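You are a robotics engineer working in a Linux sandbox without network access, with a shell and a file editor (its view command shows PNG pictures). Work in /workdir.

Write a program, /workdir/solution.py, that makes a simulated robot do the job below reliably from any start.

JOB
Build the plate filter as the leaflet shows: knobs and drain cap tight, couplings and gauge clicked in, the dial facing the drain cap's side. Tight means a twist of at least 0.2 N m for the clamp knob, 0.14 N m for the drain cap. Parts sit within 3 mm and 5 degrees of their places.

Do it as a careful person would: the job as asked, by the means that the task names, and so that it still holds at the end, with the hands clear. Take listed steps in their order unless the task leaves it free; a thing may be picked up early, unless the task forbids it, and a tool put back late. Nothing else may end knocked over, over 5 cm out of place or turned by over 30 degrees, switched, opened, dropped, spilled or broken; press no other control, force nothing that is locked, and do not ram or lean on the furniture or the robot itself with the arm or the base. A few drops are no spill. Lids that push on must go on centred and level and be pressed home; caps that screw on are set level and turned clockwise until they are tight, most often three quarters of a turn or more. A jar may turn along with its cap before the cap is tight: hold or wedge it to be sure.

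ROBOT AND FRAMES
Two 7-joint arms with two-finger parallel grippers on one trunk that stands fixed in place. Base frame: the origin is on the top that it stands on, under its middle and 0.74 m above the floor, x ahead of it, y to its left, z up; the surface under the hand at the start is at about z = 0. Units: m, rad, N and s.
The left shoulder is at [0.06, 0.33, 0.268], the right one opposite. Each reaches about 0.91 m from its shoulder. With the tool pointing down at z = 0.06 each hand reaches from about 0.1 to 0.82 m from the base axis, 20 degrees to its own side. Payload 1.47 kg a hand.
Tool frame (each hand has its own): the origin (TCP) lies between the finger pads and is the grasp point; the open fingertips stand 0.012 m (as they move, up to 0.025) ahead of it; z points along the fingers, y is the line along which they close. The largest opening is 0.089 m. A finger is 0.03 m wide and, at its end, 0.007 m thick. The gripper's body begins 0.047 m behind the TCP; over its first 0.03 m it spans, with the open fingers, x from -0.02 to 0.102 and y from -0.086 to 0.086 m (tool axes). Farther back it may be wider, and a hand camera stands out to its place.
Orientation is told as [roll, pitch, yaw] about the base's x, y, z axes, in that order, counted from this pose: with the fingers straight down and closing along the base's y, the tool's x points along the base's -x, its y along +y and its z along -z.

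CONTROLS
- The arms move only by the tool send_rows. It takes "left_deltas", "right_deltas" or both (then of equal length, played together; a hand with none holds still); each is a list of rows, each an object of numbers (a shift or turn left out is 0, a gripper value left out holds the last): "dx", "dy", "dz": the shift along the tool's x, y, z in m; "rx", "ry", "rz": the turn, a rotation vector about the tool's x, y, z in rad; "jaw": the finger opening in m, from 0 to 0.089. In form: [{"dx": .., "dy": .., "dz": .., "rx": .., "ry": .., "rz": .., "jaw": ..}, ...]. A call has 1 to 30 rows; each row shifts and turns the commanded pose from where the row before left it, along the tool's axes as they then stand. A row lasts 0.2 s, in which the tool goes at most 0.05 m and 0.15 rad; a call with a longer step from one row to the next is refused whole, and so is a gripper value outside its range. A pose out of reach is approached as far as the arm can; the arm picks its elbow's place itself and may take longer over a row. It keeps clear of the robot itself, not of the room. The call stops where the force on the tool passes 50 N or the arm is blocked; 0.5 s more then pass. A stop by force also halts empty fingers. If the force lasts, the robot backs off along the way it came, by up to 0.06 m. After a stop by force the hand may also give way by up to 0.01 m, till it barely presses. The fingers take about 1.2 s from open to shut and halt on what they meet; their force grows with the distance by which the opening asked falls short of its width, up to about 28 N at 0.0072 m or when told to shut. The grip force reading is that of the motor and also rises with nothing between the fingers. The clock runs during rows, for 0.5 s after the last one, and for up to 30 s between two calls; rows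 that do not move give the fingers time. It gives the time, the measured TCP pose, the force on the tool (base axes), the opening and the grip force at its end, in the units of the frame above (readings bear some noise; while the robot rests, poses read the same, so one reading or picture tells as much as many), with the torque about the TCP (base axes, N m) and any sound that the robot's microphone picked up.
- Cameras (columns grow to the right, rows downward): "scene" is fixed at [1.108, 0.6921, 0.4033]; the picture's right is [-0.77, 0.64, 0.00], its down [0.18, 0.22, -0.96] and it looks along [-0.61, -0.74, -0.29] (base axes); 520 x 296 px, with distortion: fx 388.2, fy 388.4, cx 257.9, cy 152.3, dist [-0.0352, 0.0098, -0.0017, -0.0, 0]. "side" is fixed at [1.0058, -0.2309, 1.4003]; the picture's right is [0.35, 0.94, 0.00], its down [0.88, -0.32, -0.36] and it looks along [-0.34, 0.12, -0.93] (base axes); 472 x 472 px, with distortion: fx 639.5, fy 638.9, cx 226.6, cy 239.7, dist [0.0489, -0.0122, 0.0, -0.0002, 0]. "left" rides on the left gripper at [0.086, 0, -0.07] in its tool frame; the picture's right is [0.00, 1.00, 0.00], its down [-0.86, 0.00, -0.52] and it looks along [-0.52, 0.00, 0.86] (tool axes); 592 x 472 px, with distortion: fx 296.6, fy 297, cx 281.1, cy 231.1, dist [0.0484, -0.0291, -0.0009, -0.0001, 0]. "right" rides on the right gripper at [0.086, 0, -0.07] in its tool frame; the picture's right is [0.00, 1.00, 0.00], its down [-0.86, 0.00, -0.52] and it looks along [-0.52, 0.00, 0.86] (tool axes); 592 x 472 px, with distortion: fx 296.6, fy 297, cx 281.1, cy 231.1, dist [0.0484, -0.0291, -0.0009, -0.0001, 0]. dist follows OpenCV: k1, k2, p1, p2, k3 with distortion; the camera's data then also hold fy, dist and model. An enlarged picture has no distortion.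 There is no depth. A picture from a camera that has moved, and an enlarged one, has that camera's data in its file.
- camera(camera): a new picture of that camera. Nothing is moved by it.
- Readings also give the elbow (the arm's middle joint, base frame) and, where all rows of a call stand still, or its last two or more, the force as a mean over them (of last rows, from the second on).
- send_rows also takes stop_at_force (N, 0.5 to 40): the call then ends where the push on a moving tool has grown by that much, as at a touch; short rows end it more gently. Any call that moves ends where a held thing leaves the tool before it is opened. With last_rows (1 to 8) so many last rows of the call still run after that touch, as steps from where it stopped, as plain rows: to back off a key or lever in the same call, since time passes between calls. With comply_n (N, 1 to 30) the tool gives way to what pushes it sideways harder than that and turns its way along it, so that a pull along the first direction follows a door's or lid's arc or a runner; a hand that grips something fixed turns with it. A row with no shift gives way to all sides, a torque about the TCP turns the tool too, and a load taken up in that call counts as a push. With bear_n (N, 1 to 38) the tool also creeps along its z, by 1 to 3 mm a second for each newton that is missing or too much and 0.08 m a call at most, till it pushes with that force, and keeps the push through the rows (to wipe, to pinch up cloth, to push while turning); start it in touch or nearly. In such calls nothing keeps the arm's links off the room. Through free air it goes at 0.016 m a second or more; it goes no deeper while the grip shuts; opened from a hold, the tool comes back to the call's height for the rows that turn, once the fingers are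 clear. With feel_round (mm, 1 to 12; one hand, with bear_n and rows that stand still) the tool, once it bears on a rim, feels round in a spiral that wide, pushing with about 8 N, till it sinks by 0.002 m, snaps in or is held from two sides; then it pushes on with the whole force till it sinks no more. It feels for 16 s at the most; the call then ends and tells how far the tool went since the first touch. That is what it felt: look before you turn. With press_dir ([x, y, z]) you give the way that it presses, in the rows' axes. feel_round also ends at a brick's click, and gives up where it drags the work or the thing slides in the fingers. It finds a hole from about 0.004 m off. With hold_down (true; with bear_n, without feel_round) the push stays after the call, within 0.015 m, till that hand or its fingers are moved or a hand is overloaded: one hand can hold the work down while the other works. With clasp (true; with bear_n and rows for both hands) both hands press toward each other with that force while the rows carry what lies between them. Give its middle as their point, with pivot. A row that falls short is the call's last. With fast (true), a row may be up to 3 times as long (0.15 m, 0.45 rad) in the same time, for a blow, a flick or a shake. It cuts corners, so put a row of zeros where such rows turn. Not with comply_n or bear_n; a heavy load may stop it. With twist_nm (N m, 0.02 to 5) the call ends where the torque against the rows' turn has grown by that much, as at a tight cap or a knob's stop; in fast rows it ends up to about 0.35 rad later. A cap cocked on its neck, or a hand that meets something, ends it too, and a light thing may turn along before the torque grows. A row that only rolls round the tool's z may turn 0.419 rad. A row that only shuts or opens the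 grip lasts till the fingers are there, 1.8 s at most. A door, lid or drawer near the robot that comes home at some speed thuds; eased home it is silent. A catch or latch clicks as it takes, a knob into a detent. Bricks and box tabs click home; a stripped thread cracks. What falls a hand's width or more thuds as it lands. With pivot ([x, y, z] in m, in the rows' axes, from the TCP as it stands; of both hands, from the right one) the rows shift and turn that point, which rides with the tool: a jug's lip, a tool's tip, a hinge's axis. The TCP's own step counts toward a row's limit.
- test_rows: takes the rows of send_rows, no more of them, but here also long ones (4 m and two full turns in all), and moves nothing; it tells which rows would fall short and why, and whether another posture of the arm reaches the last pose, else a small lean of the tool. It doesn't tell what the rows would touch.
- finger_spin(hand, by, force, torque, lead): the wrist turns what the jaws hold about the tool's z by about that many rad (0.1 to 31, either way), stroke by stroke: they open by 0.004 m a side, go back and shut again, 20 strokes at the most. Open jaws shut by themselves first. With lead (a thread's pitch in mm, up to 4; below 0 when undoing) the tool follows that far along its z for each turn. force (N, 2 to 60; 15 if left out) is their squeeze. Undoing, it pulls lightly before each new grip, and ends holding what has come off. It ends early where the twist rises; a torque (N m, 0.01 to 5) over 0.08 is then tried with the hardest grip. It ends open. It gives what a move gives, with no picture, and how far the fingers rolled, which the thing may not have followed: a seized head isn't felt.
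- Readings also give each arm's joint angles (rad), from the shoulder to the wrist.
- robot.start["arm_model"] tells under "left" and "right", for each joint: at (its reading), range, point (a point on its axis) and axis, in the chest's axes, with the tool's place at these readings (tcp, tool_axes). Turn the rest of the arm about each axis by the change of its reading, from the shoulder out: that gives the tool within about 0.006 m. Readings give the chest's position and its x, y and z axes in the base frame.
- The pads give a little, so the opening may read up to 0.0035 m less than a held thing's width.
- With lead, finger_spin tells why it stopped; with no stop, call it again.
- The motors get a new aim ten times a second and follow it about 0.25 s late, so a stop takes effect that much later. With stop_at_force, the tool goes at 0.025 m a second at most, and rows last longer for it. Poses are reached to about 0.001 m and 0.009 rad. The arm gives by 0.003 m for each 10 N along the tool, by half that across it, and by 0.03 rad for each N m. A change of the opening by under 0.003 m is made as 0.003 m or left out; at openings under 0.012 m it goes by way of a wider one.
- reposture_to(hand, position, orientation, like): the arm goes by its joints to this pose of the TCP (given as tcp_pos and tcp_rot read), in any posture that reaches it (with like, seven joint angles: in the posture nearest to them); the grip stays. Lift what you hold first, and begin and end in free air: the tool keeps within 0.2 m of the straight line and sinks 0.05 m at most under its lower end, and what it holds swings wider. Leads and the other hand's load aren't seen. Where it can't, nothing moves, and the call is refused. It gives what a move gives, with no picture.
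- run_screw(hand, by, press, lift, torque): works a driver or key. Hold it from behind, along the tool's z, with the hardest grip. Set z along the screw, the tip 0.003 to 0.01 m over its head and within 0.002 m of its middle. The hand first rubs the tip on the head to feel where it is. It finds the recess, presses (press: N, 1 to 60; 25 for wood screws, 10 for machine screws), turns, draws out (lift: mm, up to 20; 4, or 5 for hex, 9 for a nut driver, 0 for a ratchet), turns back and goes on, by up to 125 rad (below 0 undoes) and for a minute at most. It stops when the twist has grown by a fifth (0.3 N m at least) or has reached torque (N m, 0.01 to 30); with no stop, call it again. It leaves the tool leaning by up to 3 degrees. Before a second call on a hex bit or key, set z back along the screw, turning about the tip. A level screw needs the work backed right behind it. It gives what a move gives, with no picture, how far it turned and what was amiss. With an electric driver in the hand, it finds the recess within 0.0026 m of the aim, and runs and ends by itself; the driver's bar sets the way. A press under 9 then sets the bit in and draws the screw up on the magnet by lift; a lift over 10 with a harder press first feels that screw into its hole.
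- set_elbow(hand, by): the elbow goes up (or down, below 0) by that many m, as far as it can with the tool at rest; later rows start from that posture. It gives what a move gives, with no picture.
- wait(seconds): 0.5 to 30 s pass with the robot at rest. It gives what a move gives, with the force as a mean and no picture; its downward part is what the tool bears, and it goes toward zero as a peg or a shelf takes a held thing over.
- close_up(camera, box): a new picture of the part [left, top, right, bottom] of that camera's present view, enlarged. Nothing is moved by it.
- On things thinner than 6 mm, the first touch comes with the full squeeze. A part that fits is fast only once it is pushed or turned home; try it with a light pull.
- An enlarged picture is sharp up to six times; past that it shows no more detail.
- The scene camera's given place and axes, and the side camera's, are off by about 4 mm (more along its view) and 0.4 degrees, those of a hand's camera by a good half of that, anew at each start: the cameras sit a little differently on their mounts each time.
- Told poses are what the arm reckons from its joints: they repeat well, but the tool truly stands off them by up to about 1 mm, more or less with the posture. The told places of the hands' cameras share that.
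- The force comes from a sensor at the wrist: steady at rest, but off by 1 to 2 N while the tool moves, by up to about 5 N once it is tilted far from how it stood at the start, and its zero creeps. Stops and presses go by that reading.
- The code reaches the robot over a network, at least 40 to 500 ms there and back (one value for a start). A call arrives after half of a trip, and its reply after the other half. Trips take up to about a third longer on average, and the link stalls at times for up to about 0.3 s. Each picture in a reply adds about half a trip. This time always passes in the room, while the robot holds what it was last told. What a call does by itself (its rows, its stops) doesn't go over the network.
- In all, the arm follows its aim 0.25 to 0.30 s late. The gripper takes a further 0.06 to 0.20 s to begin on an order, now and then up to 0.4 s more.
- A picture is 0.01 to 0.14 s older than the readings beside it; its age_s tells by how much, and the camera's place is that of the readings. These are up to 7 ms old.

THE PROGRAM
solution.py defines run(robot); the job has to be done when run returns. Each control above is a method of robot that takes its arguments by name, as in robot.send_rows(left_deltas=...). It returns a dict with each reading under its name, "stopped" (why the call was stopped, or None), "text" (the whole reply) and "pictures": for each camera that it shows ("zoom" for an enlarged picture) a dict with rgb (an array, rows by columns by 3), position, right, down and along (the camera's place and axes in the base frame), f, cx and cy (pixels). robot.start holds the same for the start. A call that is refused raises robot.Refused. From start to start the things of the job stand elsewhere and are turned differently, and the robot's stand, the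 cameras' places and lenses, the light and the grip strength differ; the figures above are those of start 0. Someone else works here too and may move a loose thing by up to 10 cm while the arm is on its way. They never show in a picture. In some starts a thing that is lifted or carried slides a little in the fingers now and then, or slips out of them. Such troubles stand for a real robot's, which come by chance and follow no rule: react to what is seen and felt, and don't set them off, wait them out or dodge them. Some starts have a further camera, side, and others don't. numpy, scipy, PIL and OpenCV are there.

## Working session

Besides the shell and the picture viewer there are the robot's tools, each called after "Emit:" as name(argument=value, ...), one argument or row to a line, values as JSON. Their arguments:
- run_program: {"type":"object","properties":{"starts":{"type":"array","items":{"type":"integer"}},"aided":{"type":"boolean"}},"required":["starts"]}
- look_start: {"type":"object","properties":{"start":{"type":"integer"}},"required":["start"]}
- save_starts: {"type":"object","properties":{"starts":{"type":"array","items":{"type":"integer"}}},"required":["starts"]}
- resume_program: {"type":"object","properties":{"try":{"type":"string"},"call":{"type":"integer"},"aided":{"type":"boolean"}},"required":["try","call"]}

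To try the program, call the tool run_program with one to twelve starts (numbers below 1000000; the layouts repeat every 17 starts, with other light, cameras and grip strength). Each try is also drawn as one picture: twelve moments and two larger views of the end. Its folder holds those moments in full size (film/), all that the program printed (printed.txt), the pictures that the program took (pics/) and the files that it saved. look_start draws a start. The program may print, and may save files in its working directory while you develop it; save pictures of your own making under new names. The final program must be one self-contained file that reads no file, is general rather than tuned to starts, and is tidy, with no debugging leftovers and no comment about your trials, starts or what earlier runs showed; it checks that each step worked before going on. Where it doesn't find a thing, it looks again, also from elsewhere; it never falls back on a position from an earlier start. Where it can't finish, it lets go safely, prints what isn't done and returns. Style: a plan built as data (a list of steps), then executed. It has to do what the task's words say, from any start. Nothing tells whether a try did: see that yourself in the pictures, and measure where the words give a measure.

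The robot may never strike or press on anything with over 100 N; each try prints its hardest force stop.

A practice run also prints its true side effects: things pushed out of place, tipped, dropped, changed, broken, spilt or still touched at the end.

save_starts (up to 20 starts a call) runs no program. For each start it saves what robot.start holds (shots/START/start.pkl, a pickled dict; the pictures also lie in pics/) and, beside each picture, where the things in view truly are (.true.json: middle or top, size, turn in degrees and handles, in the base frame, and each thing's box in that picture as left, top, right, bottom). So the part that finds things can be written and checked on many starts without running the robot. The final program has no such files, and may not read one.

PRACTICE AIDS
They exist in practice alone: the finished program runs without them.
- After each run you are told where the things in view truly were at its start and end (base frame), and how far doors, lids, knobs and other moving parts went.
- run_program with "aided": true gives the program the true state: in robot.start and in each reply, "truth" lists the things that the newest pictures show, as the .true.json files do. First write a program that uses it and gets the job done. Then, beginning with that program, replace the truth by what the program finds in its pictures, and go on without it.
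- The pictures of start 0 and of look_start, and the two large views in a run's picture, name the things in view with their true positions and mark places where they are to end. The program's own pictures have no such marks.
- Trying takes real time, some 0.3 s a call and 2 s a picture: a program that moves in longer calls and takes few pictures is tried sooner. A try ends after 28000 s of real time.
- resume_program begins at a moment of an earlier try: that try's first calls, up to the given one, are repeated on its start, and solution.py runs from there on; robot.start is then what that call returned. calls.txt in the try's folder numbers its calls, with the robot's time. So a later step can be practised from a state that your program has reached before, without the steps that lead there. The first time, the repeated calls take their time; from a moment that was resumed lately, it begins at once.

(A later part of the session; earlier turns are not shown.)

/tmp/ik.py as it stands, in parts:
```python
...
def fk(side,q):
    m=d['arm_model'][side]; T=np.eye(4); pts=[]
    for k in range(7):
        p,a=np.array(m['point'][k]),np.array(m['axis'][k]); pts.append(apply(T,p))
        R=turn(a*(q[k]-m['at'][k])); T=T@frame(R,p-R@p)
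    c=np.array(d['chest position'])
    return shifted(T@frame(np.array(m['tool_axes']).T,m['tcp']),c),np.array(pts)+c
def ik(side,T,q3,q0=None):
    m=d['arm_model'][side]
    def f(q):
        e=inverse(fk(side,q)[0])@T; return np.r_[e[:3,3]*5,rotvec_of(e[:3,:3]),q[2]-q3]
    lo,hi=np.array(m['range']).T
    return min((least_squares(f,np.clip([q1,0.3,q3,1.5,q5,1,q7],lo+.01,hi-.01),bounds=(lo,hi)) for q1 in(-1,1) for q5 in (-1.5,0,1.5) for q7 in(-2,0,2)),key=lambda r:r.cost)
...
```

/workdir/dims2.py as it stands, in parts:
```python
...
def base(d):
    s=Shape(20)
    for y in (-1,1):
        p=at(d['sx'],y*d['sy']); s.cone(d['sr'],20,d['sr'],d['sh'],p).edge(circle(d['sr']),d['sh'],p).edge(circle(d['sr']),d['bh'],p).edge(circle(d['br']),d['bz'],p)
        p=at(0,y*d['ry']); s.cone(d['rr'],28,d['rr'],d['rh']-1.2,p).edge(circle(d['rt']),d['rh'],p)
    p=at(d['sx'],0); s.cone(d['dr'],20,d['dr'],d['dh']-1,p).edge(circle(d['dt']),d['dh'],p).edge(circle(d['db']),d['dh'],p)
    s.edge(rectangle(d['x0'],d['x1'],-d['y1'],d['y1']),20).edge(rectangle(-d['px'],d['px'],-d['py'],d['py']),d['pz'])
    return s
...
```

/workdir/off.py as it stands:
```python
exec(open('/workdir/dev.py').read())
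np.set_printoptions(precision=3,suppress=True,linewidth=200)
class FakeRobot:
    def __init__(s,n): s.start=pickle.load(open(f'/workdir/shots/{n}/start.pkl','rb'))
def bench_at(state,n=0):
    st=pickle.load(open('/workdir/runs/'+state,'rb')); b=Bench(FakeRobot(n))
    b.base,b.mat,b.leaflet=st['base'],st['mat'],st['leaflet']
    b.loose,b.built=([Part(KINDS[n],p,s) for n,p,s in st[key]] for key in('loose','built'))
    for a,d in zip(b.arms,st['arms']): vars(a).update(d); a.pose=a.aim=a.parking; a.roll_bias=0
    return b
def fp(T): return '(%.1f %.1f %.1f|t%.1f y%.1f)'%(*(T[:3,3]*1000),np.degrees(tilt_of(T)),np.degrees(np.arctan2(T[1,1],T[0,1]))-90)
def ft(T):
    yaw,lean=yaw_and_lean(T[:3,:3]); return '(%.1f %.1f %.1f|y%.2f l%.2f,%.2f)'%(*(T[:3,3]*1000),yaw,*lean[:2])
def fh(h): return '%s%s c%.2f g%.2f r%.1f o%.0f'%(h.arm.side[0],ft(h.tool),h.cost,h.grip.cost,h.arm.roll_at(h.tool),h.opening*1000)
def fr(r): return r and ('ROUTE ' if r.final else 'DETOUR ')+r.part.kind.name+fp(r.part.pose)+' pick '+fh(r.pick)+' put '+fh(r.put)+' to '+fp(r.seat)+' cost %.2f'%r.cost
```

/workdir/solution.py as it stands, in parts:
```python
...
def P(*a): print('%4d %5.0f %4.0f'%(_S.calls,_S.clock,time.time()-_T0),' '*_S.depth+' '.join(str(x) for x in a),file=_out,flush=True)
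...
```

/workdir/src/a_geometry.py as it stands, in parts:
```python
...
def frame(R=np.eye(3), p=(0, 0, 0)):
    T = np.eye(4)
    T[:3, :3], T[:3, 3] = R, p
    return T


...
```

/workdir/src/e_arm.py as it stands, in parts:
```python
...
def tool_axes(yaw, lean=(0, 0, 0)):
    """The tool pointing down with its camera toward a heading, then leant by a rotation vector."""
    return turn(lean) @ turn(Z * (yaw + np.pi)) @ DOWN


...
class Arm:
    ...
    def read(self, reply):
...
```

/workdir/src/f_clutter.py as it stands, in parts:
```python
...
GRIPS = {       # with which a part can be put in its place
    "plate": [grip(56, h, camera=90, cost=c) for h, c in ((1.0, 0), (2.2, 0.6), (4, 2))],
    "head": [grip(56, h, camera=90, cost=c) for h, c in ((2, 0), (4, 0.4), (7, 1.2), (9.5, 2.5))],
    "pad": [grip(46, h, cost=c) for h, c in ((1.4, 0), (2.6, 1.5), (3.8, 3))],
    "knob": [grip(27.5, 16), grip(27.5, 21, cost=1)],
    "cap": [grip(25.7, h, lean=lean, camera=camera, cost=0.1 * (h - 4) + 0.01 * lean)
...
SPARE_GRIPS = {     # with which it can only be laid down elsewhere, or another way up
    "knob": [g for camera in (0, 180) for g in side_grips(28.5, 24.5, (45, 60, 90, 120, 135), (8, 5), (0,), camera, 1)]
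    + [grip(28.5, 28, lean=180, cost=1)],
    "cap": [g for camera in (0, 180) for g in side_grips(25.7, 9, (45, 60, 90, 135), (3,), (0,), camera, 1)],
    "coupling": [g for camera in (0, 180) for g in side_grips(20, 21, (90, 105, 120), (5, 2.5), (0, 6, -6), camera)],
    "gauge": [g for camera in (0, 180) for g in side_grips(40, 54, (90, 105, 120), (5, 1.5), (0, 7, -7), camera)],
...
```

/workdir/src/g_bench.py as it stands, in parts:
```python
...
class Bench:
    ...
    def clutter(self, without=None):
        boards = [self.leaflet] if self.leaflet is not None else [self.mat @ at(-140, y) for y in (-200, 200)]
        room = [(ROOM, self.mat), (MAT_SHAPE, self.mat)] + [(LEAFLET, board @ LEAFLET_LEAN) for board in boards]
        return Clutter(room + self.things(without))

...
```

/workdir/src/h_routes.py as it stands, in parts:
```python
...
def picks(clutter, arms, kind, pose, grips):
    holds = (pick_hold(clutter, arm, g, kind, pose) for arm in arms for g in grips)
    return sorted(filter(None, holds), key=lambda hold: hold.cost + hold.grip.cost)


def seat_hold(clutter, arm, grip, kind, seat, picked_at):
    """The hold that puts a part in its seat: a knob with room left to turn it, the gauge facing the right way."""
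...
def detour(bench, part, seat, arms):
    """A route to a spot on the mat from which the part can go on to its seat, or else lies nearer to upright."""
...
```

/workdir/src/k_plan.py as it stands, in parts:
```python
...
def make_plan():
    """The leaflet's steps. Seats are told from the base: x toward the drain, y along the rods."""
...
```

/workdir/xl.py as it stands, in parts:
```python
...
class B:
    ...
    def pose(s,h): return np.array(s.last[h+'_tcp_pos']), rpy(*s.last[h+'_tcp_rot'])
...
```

```bash
cd /workdir; cp /tmp/ik.py ikk.py; cat > /tmp/a.py <<'E'
exec(open('/workdir/ikk.py').read().split("if __name__")[0])
np.set_printoptions(precision=3,suppress=True,linewidth=200)
for name,side,T,q3 in (('030 lean4N','right',frame(tool_axes(1.738,(1.034,0.174,0)),(0.5682,-0.1607,0.0999)),1.2),
  ('029 lean4N','right',frame(tool_axes(1.747,(1.03,0.189,0)),(0.5695,-0.1615,0.0741)),1.2),
  ('027 6N','right',frame(tool_axes(1.753,(1.321,0.235,0)),(0.5706,-0.1652,0.0666)),2.4),
  ('032 28N','right',frame(tool_axes(1.74,(1.295,0.222,0)),(0.5708,-0.0642,0.0772)),0.8),
  ('032 after','right',frame(tool_axes(1.74,(1.295,0.222,0)),(0.5708,-0.0642,0.0772)),0.323)):
    r=ik(side,T,q3); P=fk(side,r.x)[1]; print(name,round(r.cost,6),r.x,'elbow',P[3],'wrist',P[5])
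E
python /tmp/a.py; grep -a -n "upper arm\|leant" -r runs/*/dbg.txt | wc -l; grep -a -h "ELBOW" runs/032*/dbg.txt | cut -c1-140
```

```text
030 lean4N 0.0 [-1.015  1.156  1.2    1.917 -0.007  0.862 -1.761] elbow [ 0.247 -0.539  0.368] wrist [ 0.529 -0.377  0.235]
029 lean4N 0.0 [-1.012  1.266  1.2    1.884 -0.136  0.867 -1.714] elbow [ 0.253 -0.546  0.338] wrist [ 0.533 -0.38   0.207]
027 6N 0.0 [-2.713 -1.031  2.4    1.67   1.628  1.991 -2.631] elbow [ 0.321 -0.25   0.385] wrist [ 0.573 -0.394  0.187]
032 28N 0.0 [-0.555  1.005  0.8    1.781  0.806  0.975 -2.318] elbow [ 0.307 -0.439  0.394] wrist [ 0.554 -0.296  0.19 ]
032 after 0.0 [-0.182  0.824  0.323  1.745  1.173  1.246 -2.477] elbow [ 0.308 -0.359  0.43 ] wrist [ 0.562 -0.292  0.198]
8
  41    58   74  ELBOW left [-0.0512, 0.2971, 0.5421] [-0.333, -0.576, -0.098, 2.154, -0.054, 1.564, -1.016] []
  53    76   97  ELBOW right [0.097, -0.371, 0.561] [-1.66, 0.241, 2.262, 2.311, -0.302, 0.653, 0.215] []
  82   129  179 ELBOW right [-0.0742, -0.3632, 0.532] [-3.046, 0.644, 2.761, 2.154, -0.223, 1.592, -0.82] []
 137   230  318 ELBOW left [-0.0539, 0.3119, 0.5419] [-0.234, -0.572, -0.169, 2.149, -0.087, 1.56, -0.981] []
 360   614  825 ELBOW right [0.099, -0.2632, 0.555] [-1.368, -0.171, 1.721, 2.499, -0.019, 0.688, 0.874] []
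 367   629  851 ELBOW right [0.1968, -0.303, 0.5309] [-0.061, 0.344, 0.733, 1.874, -0.267, 1.026, -0.782] []
  48    59   82  ELBOW left [-0.056, 0.3079, 0.5409] [-0.253, -0.581, -0.155, 2.149, -0.084, 1.573, -0.981] []
  69    87  118 ELBOW right [-0.0759, -0.3899, 0.5261] [-2.887, 0.675, 2.663, 2.14, -0.288, 1.62, -0.745] []
 285   419  564 ELBOW left [-0.0529, 0.3049, 0.542] [-0.278, -0.574, -0.141, 2.155, -0.072, 1.557, -0.997] []
 338   503  674 ELBOW left [-0.0629, 0.3341, 0.5389] [-0.08, -0.593, -0.271, 2.147, -0.15, 1.578, -0.906] []
 505   789 1119 ELBOW left [0.2131, 0.2632, 0.5141] [0.272, 0.433, 0.475, 1.503, -0.199, 1.25, -2.421] []
 789  1336 1959 ELBOW right [0.3082, -0.3591, 0.431] [-0.182, 0.824, 0.323, 1.744, 1.173, 1.244, -2.477] ['the right upper arm leant on some
 827  1403 2086 ELBOW right [-0.068, -0.3501, 0.5359] [0.021, -0.616, -0.333, 2.145, -0.19, 1.587, -0.853] []
 846  1439 2126 ELBOW left [0.3298, 0.3591, 0.3899] [-0.169, 0.981, 0.318, 1.367, 0.754, 1.51, -2.327] []
  37    37   52  ELBOW left [-0.069, 0.351, 0.536] [0.026, -0.618, -0.339, 2.145, -0.194, 1.592, -0.855] []
  44    48   65  ELBOW right [0.1679, -0.311, 0.5451] [-0.127, 0.223, 0.672, 1.778, -0.148, 1.185, 1.285] []
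 382   455  814 ELBOW right [0.2121, -0.2391, 0.5072] [0.38, 0.482, 0.559, 1.662, -0.356, 1.374, -0.225] []
  38    42   57  ELBOW left [-0.066, 0.3349, 0.538] [-0.073, -0.606, -0.271, 2.155, -0.155, 1.576, -0.895] []
  44    51   69  ELBOW right [0.172, -0.3139, 0.543] [-0.164, 0.239, 0.717, 1.768, -0.164, 1.199, 1.299] []
```

```bash
cd /workdir; cat > /tmp/a.py <<'E'
exec(open('/workdir/ikk.py').read().split("if __name__")[0])
np.set_printoptions(precision=3,suppress=True,linewidth=200)
for name,T in (('lean75',frame(tool_axes(1.74,(1.295,0.222,0)),(0.5708,-0.0642,0.0772))),('plate',frame(tool_axes(1.57),(0.635,-0.415,0.1))),('near',frame(tool_axes(1.57),(0.4,-0.3,0.15))),('stack',frame(tool_axes(1.57),(0.5,-0.08,0.17))),('park',frame(tool_axes(0.6),(0.33,-0.47,0.37)))):
  b=ik('right',T,0).x
  for q3 in (0.5,0.8,1.2):
    a=ik('right',T,q3).x
    dev=np.array([fk('right',a+t*(b-a))[0][:3,3]-T[:3,3] for t in np.linspace(0,1,11)])
    print(name,q3,a,b[:2],'dev',dev[np.argmax(np.linalg.norm(dev,axis=1))]*1000,'elbow',fk('right',a)[1][3])
E
python /tmp/a.py; grep -n reposture runs/032_start3/calls.txt | head -5; grep -B1 reposture runs/032_start3/calls.txt | head -20
```

```text
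lean75 0.5 [-0.322  0.868  0.5    1.755  1.061  1.15  -2.437] [0.077 0.796] dev [ -6.373  -0.023 -11.613] elbow [ 0.308 -0.387  0.422]
lean75 0.8 [-0.555  1.005  0.8    1.781  0.806  0.975 -2.318] [0.077 0.796] dev [-22.469   1.27  -35.007] elbow [ 0.307 -0.439  0.394]
lean75 1.2 [-0.851  1.432  1.2    1.831  0.08   0.763 -1.872] [0.077 0.796] dev [ -94.706    7.958 -103.258] elbow [ 0.29  -0.518  0.29 ]
plate 0.5 [-0.568  0.566  0.5    1.722 -0.325  0.937 -1.509] [-0.146  0.508] dev [-3.598  1.559 -8.329] elbow [ 0.239 -0.414  0.49 ]
plate 0.8 [-0.798  0.672  0.8    1.705 -0.557  1.007 -1.368] [-0.146  0.508] dev [-10.992   6.831 -24.338] elbow [ 0.234 -0.455  0.474]
plate 1.2 [-1.029  0.947  1.2    1.667 -0.94   1.215 -1.17 ] [-0.146  0.508] dev [-34.711  30.104 -65.822] elbow [ 0.23  -0.518  0.423]
near 0.5 [-0.416 -0.37   0.5    2.605  0.228  0.878 -1.662] [ 0.089 -0.327] dev [0.586 0.448 4.002] elbow [ 0.012 -0.282  0.558]
near 0.8 [-0.727 -0.463  0.8    2.594  0.413  0.925 -1.81 ] [ 0.089 -0.327] dev [ 1.502  1.951 13.261] elbow [ 0.012 -0.237  0.546]
near 1.2 [-0.907  0.352  1.2    2.094  2.737 -0.956  2.086] [ 0.089 -0.327] dev [201.103 -12.963  60.081] elbow [ 0.172 -0.394  0.536]
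stack 0.5 [ 0.044  0.203  0.5    1.991 -0.117  0.974 -0.968] [0.517 0.18 ] dev [-0.712 -0.379 -3.084] elbow [ 0.163 -0.3    0.546]
stack 0.8 [-0.231  0.252  0.8    1.988 -0.216  0.987 -0.897] [0.517 0.18 ] dev [-2.469 -1.146 -9.917] elbow [ 0.174 -0.318  0.543]
stack 1.2 [-0.561  0.431  1.2    1.973 -0.465  1.053 -0.721] [0.517 0.18 ] dev [-12.196  -3.315 -37.319] elbow [ 0.204 -0.363  0.526]
park 0.5 [-1.26  -0.696  0.5    2.139  0.313  1.632 -1.443] [-0.478 -0.574] dev [-6.343  3.621 10.104] elbow [ 0.037 -0.177  0.522]
park 0.8 [-1.977 -1.062  0.751  2.055  0.66   1.933 -1.889] [-0.478 -0.574] dev [-32.126  20.418  45.954] elbow [ 0.187 -0.126  0.444]
park 1.2 [-2.037 -0.336  1.199  1.721 -2.83  -1.55   1.676] [-0.478 -0.574] dev [239.932 -74.504 258.004] elbow [ 0.139 -0.282  0.551]
6:6 13.3 s reposture_to
70:70 91.1 s reposture_to
394:394 596.2 s reposture_to
828:828 1405.7 s reposture_to
978:978 1651.3 s reposture_to
5 11.3 s close_up
6 13.3 s reposture_to
--
69 86.6 s set_elbow
70 91.1 s reposture_to
--
393 593.8 s send_rows
394 596.2 s reposture_to
--
827 1403.4 s set_elbow
828 1405.7 s reposture_to
--
977 1649.6 s send_rows
978 1651.3 s reposture_to
```

```bash
cd /workdir; cat > /tmp/a.py <<'E'
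exec(open('/workdir/off.py').read())
b=bench_at('032_start3/step21.pkl',3)
print('leaflet',fp(b.leaflet),'base',fp(b.base)); 
for p in b.loose: print(p.kind.name,fp(p.pose),p.middle,p.score,p.pose[:3,2],p.pose[:3,0])
k=[p for p in b.loose if p.kind.name=='gauge'][0]; cl=b.clutter(k)
seat=b.base@make_plan()[21].seat
for h in picks(cl,b.arms,k.kind,k.pose,GRIPS['gauge']+SPARE_GRIPS['gauge'])[:12]: print('pick',fh(h),h.spin)
for arm in b.arms:
  for g in GRIPS['gauge']:
    h=seat_hold(cl,arm,g,k.kind,seat,np.pi)
    if h: print('seat',fh(h),round(h.spin,2))
print(fr(detour(b,k,seat,b.arms)))
E
python /tmp/a.py; grep -a "stock cpu" runs/032_start3/dbg.txt | cut -c1-1300
```

```text
leaflet (324.8 -44.7 0.0|t0.0 y-3.0) base (499.7 21.5 8.0|t0.0 y0.9)
gauge (327.7 311.7 7.1|t89.9 y-74.7) [0.34  0.268 0.007] 0.6293415906439762 [ 0.264 -0.964  0.001] [-0.018 -0.006 -1.   ]
seat l(478.3 21.2 189.1|y-3.13 l0.01,-0.87) c0.30 g0.00 r1.4 o47 3.14
seat l(480.9 21.2 192.1|y-3.13 l0.01,-0.87) c0.30 g0.15 r1.4 o47 3.14
seat l(476.7 21.1 190.3|y-3.13 l0.01,-0.87) c0.30 g0.35 r1.4 o47 3.14
seat l(479.3 21.2 193.4|y-3.13 l0.01,-0.87) c0.30 g0.50 r1.4 o47 3.14
seat l(477.3 21.1 185.2|y-3.13 l0.02,-1.05) c0.40 g0.15 r1.1 o47 3.14
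seat l(479.3 21.2 188.7|y-3.13 l0.02,-1.05) c0.40 g0.30 r1.1 o47 3.14
seat l(475.6 21.1 186.2|y-3.13 l0.02,-1.05) c0.40 g0.50 r1.1 o47 3.14
seat l(477.6 21.1 189.7|y-3.13 l0.02,-1.05) c0.40 g0.65 r1.1 o47 3.14
seat l(479.5 21.2 192.0|y-3.13 l0.01,-0.73) c0.24 g0.30 r1.6 o47 3.14
seat l(482.5 21.2 194.6|y-3.13 l0.01,-0.73) c0.24 g0.45 r1.6 o47 3.14
seat l(478.2 21.2 193.4|y-3.13 l0.01,-0.73) c0.24 g0.65 r1.6 o47 3.14
seat l(481.2 21.2 196.1|y-3.13 l0.01,-0.73) c0.24 g0.80 r1.6 o47 3.14
seat l(477.9 15.3 181.3|y-2.86 l0.33,-1.18) c1.05 g0.45 r0.9 o47 3.4
seat l(479.0 26.7 185.0|y2.89 l-0.30,-1.18) c1.04 g0.60 r0.8 o47 9.16
seat l(476.0 14.7 181.9|y-2.86 l0.33,-1.18) c1.05 g0.80 r0.9 o47 3.4
seat l(477.2 27.2 185.7|y2.89 l-0.30,-1.18) c1.04 g0.95 r0.8 o47 9.16
seat l(477.6 21.1 185.3|y0.01 l0.02,-1.08) c0.42 g0.00 r-2.1 o47 3.14
seat l(479.5 21.2 188.8|y0.01 l0.02,-1.08) c0.42 g0.15 r-2.1 o47 3.14
seat l(475.9 21.1 186.2|y0.01 l0.02,-1.08) c0.42 g0.35 r-2.1 o47 3.14
seat l(477.8 21.1 189.8|y0.01 l0.02,-1.08) c0.42 g0.50 r-2.1 o47 3.14
seat l(478.2 15.4 182.6|y0.28 l0.33,-1.16) c1.09 g0.15 r-2.2 o47 3.4
seat l(478.8 21.2 186.3|y0.01 l0.02,-1.20) c0.57 g0.30 r-2.3 o47 3.14
seat l(476.4 14.9 183.3|y0.28 l0.33,-1.16) c1.09 g0.50 r-2.2 o47 3.4
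seat l(476.9 21.1 187.0|y0.01 l0.02,-1.20) c0.57 g0.65 r-2.3 o47 3.14
seat l(480.5 10.0 180.2|y0.54 l0.67,-1.12) c1.75 g0.30 r-2.3 o47 3.67
seat l(481.4 10.5 184.1|y0.54 l0.67,-1.12) c1.74 g0.45 r-2.3 o47 3.67
seat l(478.9 9.0 180.8|y0.54 l0.67,-1.12) c1.75 g0.65 r-2.3 o47 3.67
seat l(479.8 9.5 184.6|y0.54 l0.67,-1.12) c1.74 g0.80 r-2.3 o47 3.67
seat r(478.3 21.2 189.1|y-3.13 l0.01,-0.87) c0.31 g0.00 r-1.4 o47 3.14
seat r(480.9 21.2 192.1|y-3.13 l0.01,-0.87) c0.31 g0.15 r-1.4 o47 3.14
seat r(476.7 21.1 190.3|y-3.13 l0.01,-0.87) c0.31 g0.35 r-1.4 o47 3.14
seat r(479.3 21.2 193.4|y-3.13 l0.01,-0.87) c0.31 g0.50 r-1.4 o47 3.14
seat r(477.3 21.1 185.2|y-3.13 l0.02,-1.05) c0.41 g0.15 r-1.1 o47 3.14
seat r(479.3 21.2 188.7|y-3.13 l0.02,-1.05) c0.41 g0.30 r-1.1 o47 3.14
seat r(475.6 21.1 186.2|y-3.13 l0.02,-1.05) c0.41 g0.50 r-1.1 o47 3.14
seat r(477.6 21.1 189.7|y-3.13 l0.02,-1.05) c0.41 g0.65 r-1.1 o47 3.14
seat r(479.5 21.2 192.0|y-3.13 l0.01,-0.73) c0.24 g0.30 r-1.6 o47 3.14
seat r(482.5 21.2 194.6|y-3.13 l0.01,-0.73) c0.24 g0.45 r-1.6 o47 3.14
seat r(478.2 21.2 193.4|y-3.13 l0.01,-0.73) c0.24 g0.65 r-1.6 o47 3.14
seat r(481.2 21.2 196.1|y-3.13 l0.01,-0.73) c0.24 g0.80 r-1.6 o47 3.14
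seat r(477.9 15.3 181.3|y-2.86 l0.33,-1.18) c1.04 g0.45 r-0.8 o47 3.4
seat r(479.2 15.6 185.0|y-2.86 l0.33,-1.18) c1.04 g0.60 r-0.8 o47 3.4
seat r(476.0 14.7 181.9|y-2.86 l0.33,-1.18) c1.04 g0.80 r-0.8 o47 3.4
seat r(477.4 15.1 185.7|y-2.86 l0.33,-1.18) c1.04 g0.95 r-0.8 o47 3.4
seat r(477.6 21.1 185.3|y0.01 l0.02,-1.08) c0.43 g0.00 r2.1 o47 3.14
seat r(479.5 21.2 188.8|y0.01 l0.02,-1.08) c0.43 g0.15 r2.1 o47 3.14
seat r(475.9 21.1 186.2|y0.01 l0.02,-1.08) c0.43 g0.35 r2.1 o47 3.14
seat r(477.8 21.1 189.8|y0.01 l0.02,-1.08) c0.43 g0.50 r2.1 o47 3.14
seat r(478.0 26.9 182.6|y-0.25 l-0.29,-1.17) c1.07 g0.15 r2.2 o47 9.16
seat r(478.8 21.2 186.3|y0.01 l0.02,-1.20) c0.55 g0.30 r2.2 o47 3.14
seat r(476.2 27.4 183.3|y-0.25 l-0.29,-1.17) c1.07 g0.50 r2.2 o47 9.16
seat r(476.9 21.1 187.0|y0.01 l0.02,-1.20) c0.55 g0.65 r2.2 o47 3.14
seat r(480.2 32.4 180.2|y-0.51 l-0.64,-1.14) c1.71 g0.30 r2.2 o47 8.9
seat r(481.1 31.9 184.1|y-0.51 l-0.64,-1.14) c1.71 g0.45 r2.2 o47 8.9
seat r(478.5 33.3 180.8|y-0.51 l-0.64,-1.14) c1.71 g0.65 r2.2 o47 8.9
seat r(479.4 32.8 184.6|y-0.51 l-0.64,-1.14) c1.71 g0.80 r2.2 o47 8.9
None
  82   101  158 stock cpu16.4 MISSING ['red coupling'] fine pad 0.92 (567.0 249.1 15.4|t2.4 y2.3); feed plate 0.88 (533.5 -170.6 15.0|t0.4 y-0.1); feed plate 0.88 (533.3 -315.6 15.6|t1.0 y-0.1); fine pad 0.83 (647.2 169.0 14.6|t1.3 y-2.7); coarse pad 0.83 (566.9 169.2 14.7|t0.8 y0.9); drain plate 0.80 (633.7 -170.6 14.3|t1.1 y0.1); fine pad 0.78 (647.2 248.9 15.7|t2.7 y1.2); drain plate 0.78 (633.7 -315.4 14.0|t1.4 y0.2); feed plate 0.77 (432.8 -315.4 14.6|t1.8 y-0.2); coarse pad 0.74 (647.7 329.2 14.7|t3.5 y-0.7); head 0.69 (423.1 -187.4 13.6|t0.5 y12.6); drain cap 0.65 (515.7 384.7 8.9|t2.9 y-2.9); gauge 0.63 (327.7 311.7 7.1|t89.9 y-74.7); knob 0.63 (459.2 155.2 5.7|t3.6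 y32.8); blue coupling 0.55 (739.3 209.1 9.0|t87.8 y-221.3); knob 0.53 (386.4 89.3 6.0|t0.5 y42.1)
 112   146  208 stock cpu1.6 MISSING [] fine pad 0.92 (567.0 249.1 15.4|t2.4 y2.3); feed plate 0.88 (533.5 -170.6 15.0|t0.4 y-0.1); feed plate 0.88 (533.3 -315.6 15.6|t1.0 y-0.1); fine pad 0.83 (647.2 169.0 14.6|t1.3 y-2.7); coarse pad 0.83 (566.9 169.2 14.7|t0.8 y0.9); drain plate 0.80 (633.7 -170.6 14.3|t1.1 y0.1); fine pad 0.78 (647.2 248.9 15.7|t2.7 y1.2); drain plate 0.78 (633.7 -315.4 14.0|t1.4 y0.2); feed plate 0.77 (432.8 -315.4 14.6|t1.8 y-0.2); coarse pad 0.74 (647.7 329.2 14.7|t3.5 y-0.7); head 0.69 (423.1 -187.4 13.6|t0.5 y12.6); drain cap 0.65 (515.7 384.7 8.9|t2.9 y-2.9); gauge 0.63 (327.7 311.7 7.1|t89.9 y-74.7); knob 0.63 (459.2 155.2 5.7|t3.6 y32.8); blue coupling 0.55 (739.3 209.1 9.0|t87.8 y-221.3); knob 0.53 (386.4 89.3 6.0|t0.5 y42.1); red coupling 0.50 (634.9 52.4 18.0|t89.8 y-198.5)
```

```bash
cd /workdir; ls; wc src/*.py; nproc; free -g
```

```text
__pycache__
build.py
col.py
dev.py
dims.py
dims2.py
ed.py
ex.py
fx.py
ikk.py
mont.py
off.py
pics
runs
shots
solution.py
src
start0
t1.py
tb.py
trace.py.txt
tri.py
tt.py
v
xl.py
   83   220  1759 src/a_geometry.py
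  269  1524 12164 src/b_shapes.py
  157  1055  8173 src/c_fit.py
  243  1797 13244 src/d_search.py
  239  1370 11198 src/e_arm.py
  142  1014  7081 src/f_clutter.py
  239  1429 12108 src/g_bench.py
  112   722  5537 src/h_routes.py
  236  1330 10591 src/i_carry.py
  233  1433 10462 src/j_fasten.py
   82   403  3360 src/k_plan.py
 2035 12297 95677 total
2
               total        used        free      shared  buff/cache   available
Mem:               3           0           3           0           0           3
Swap:              0           0           0
```

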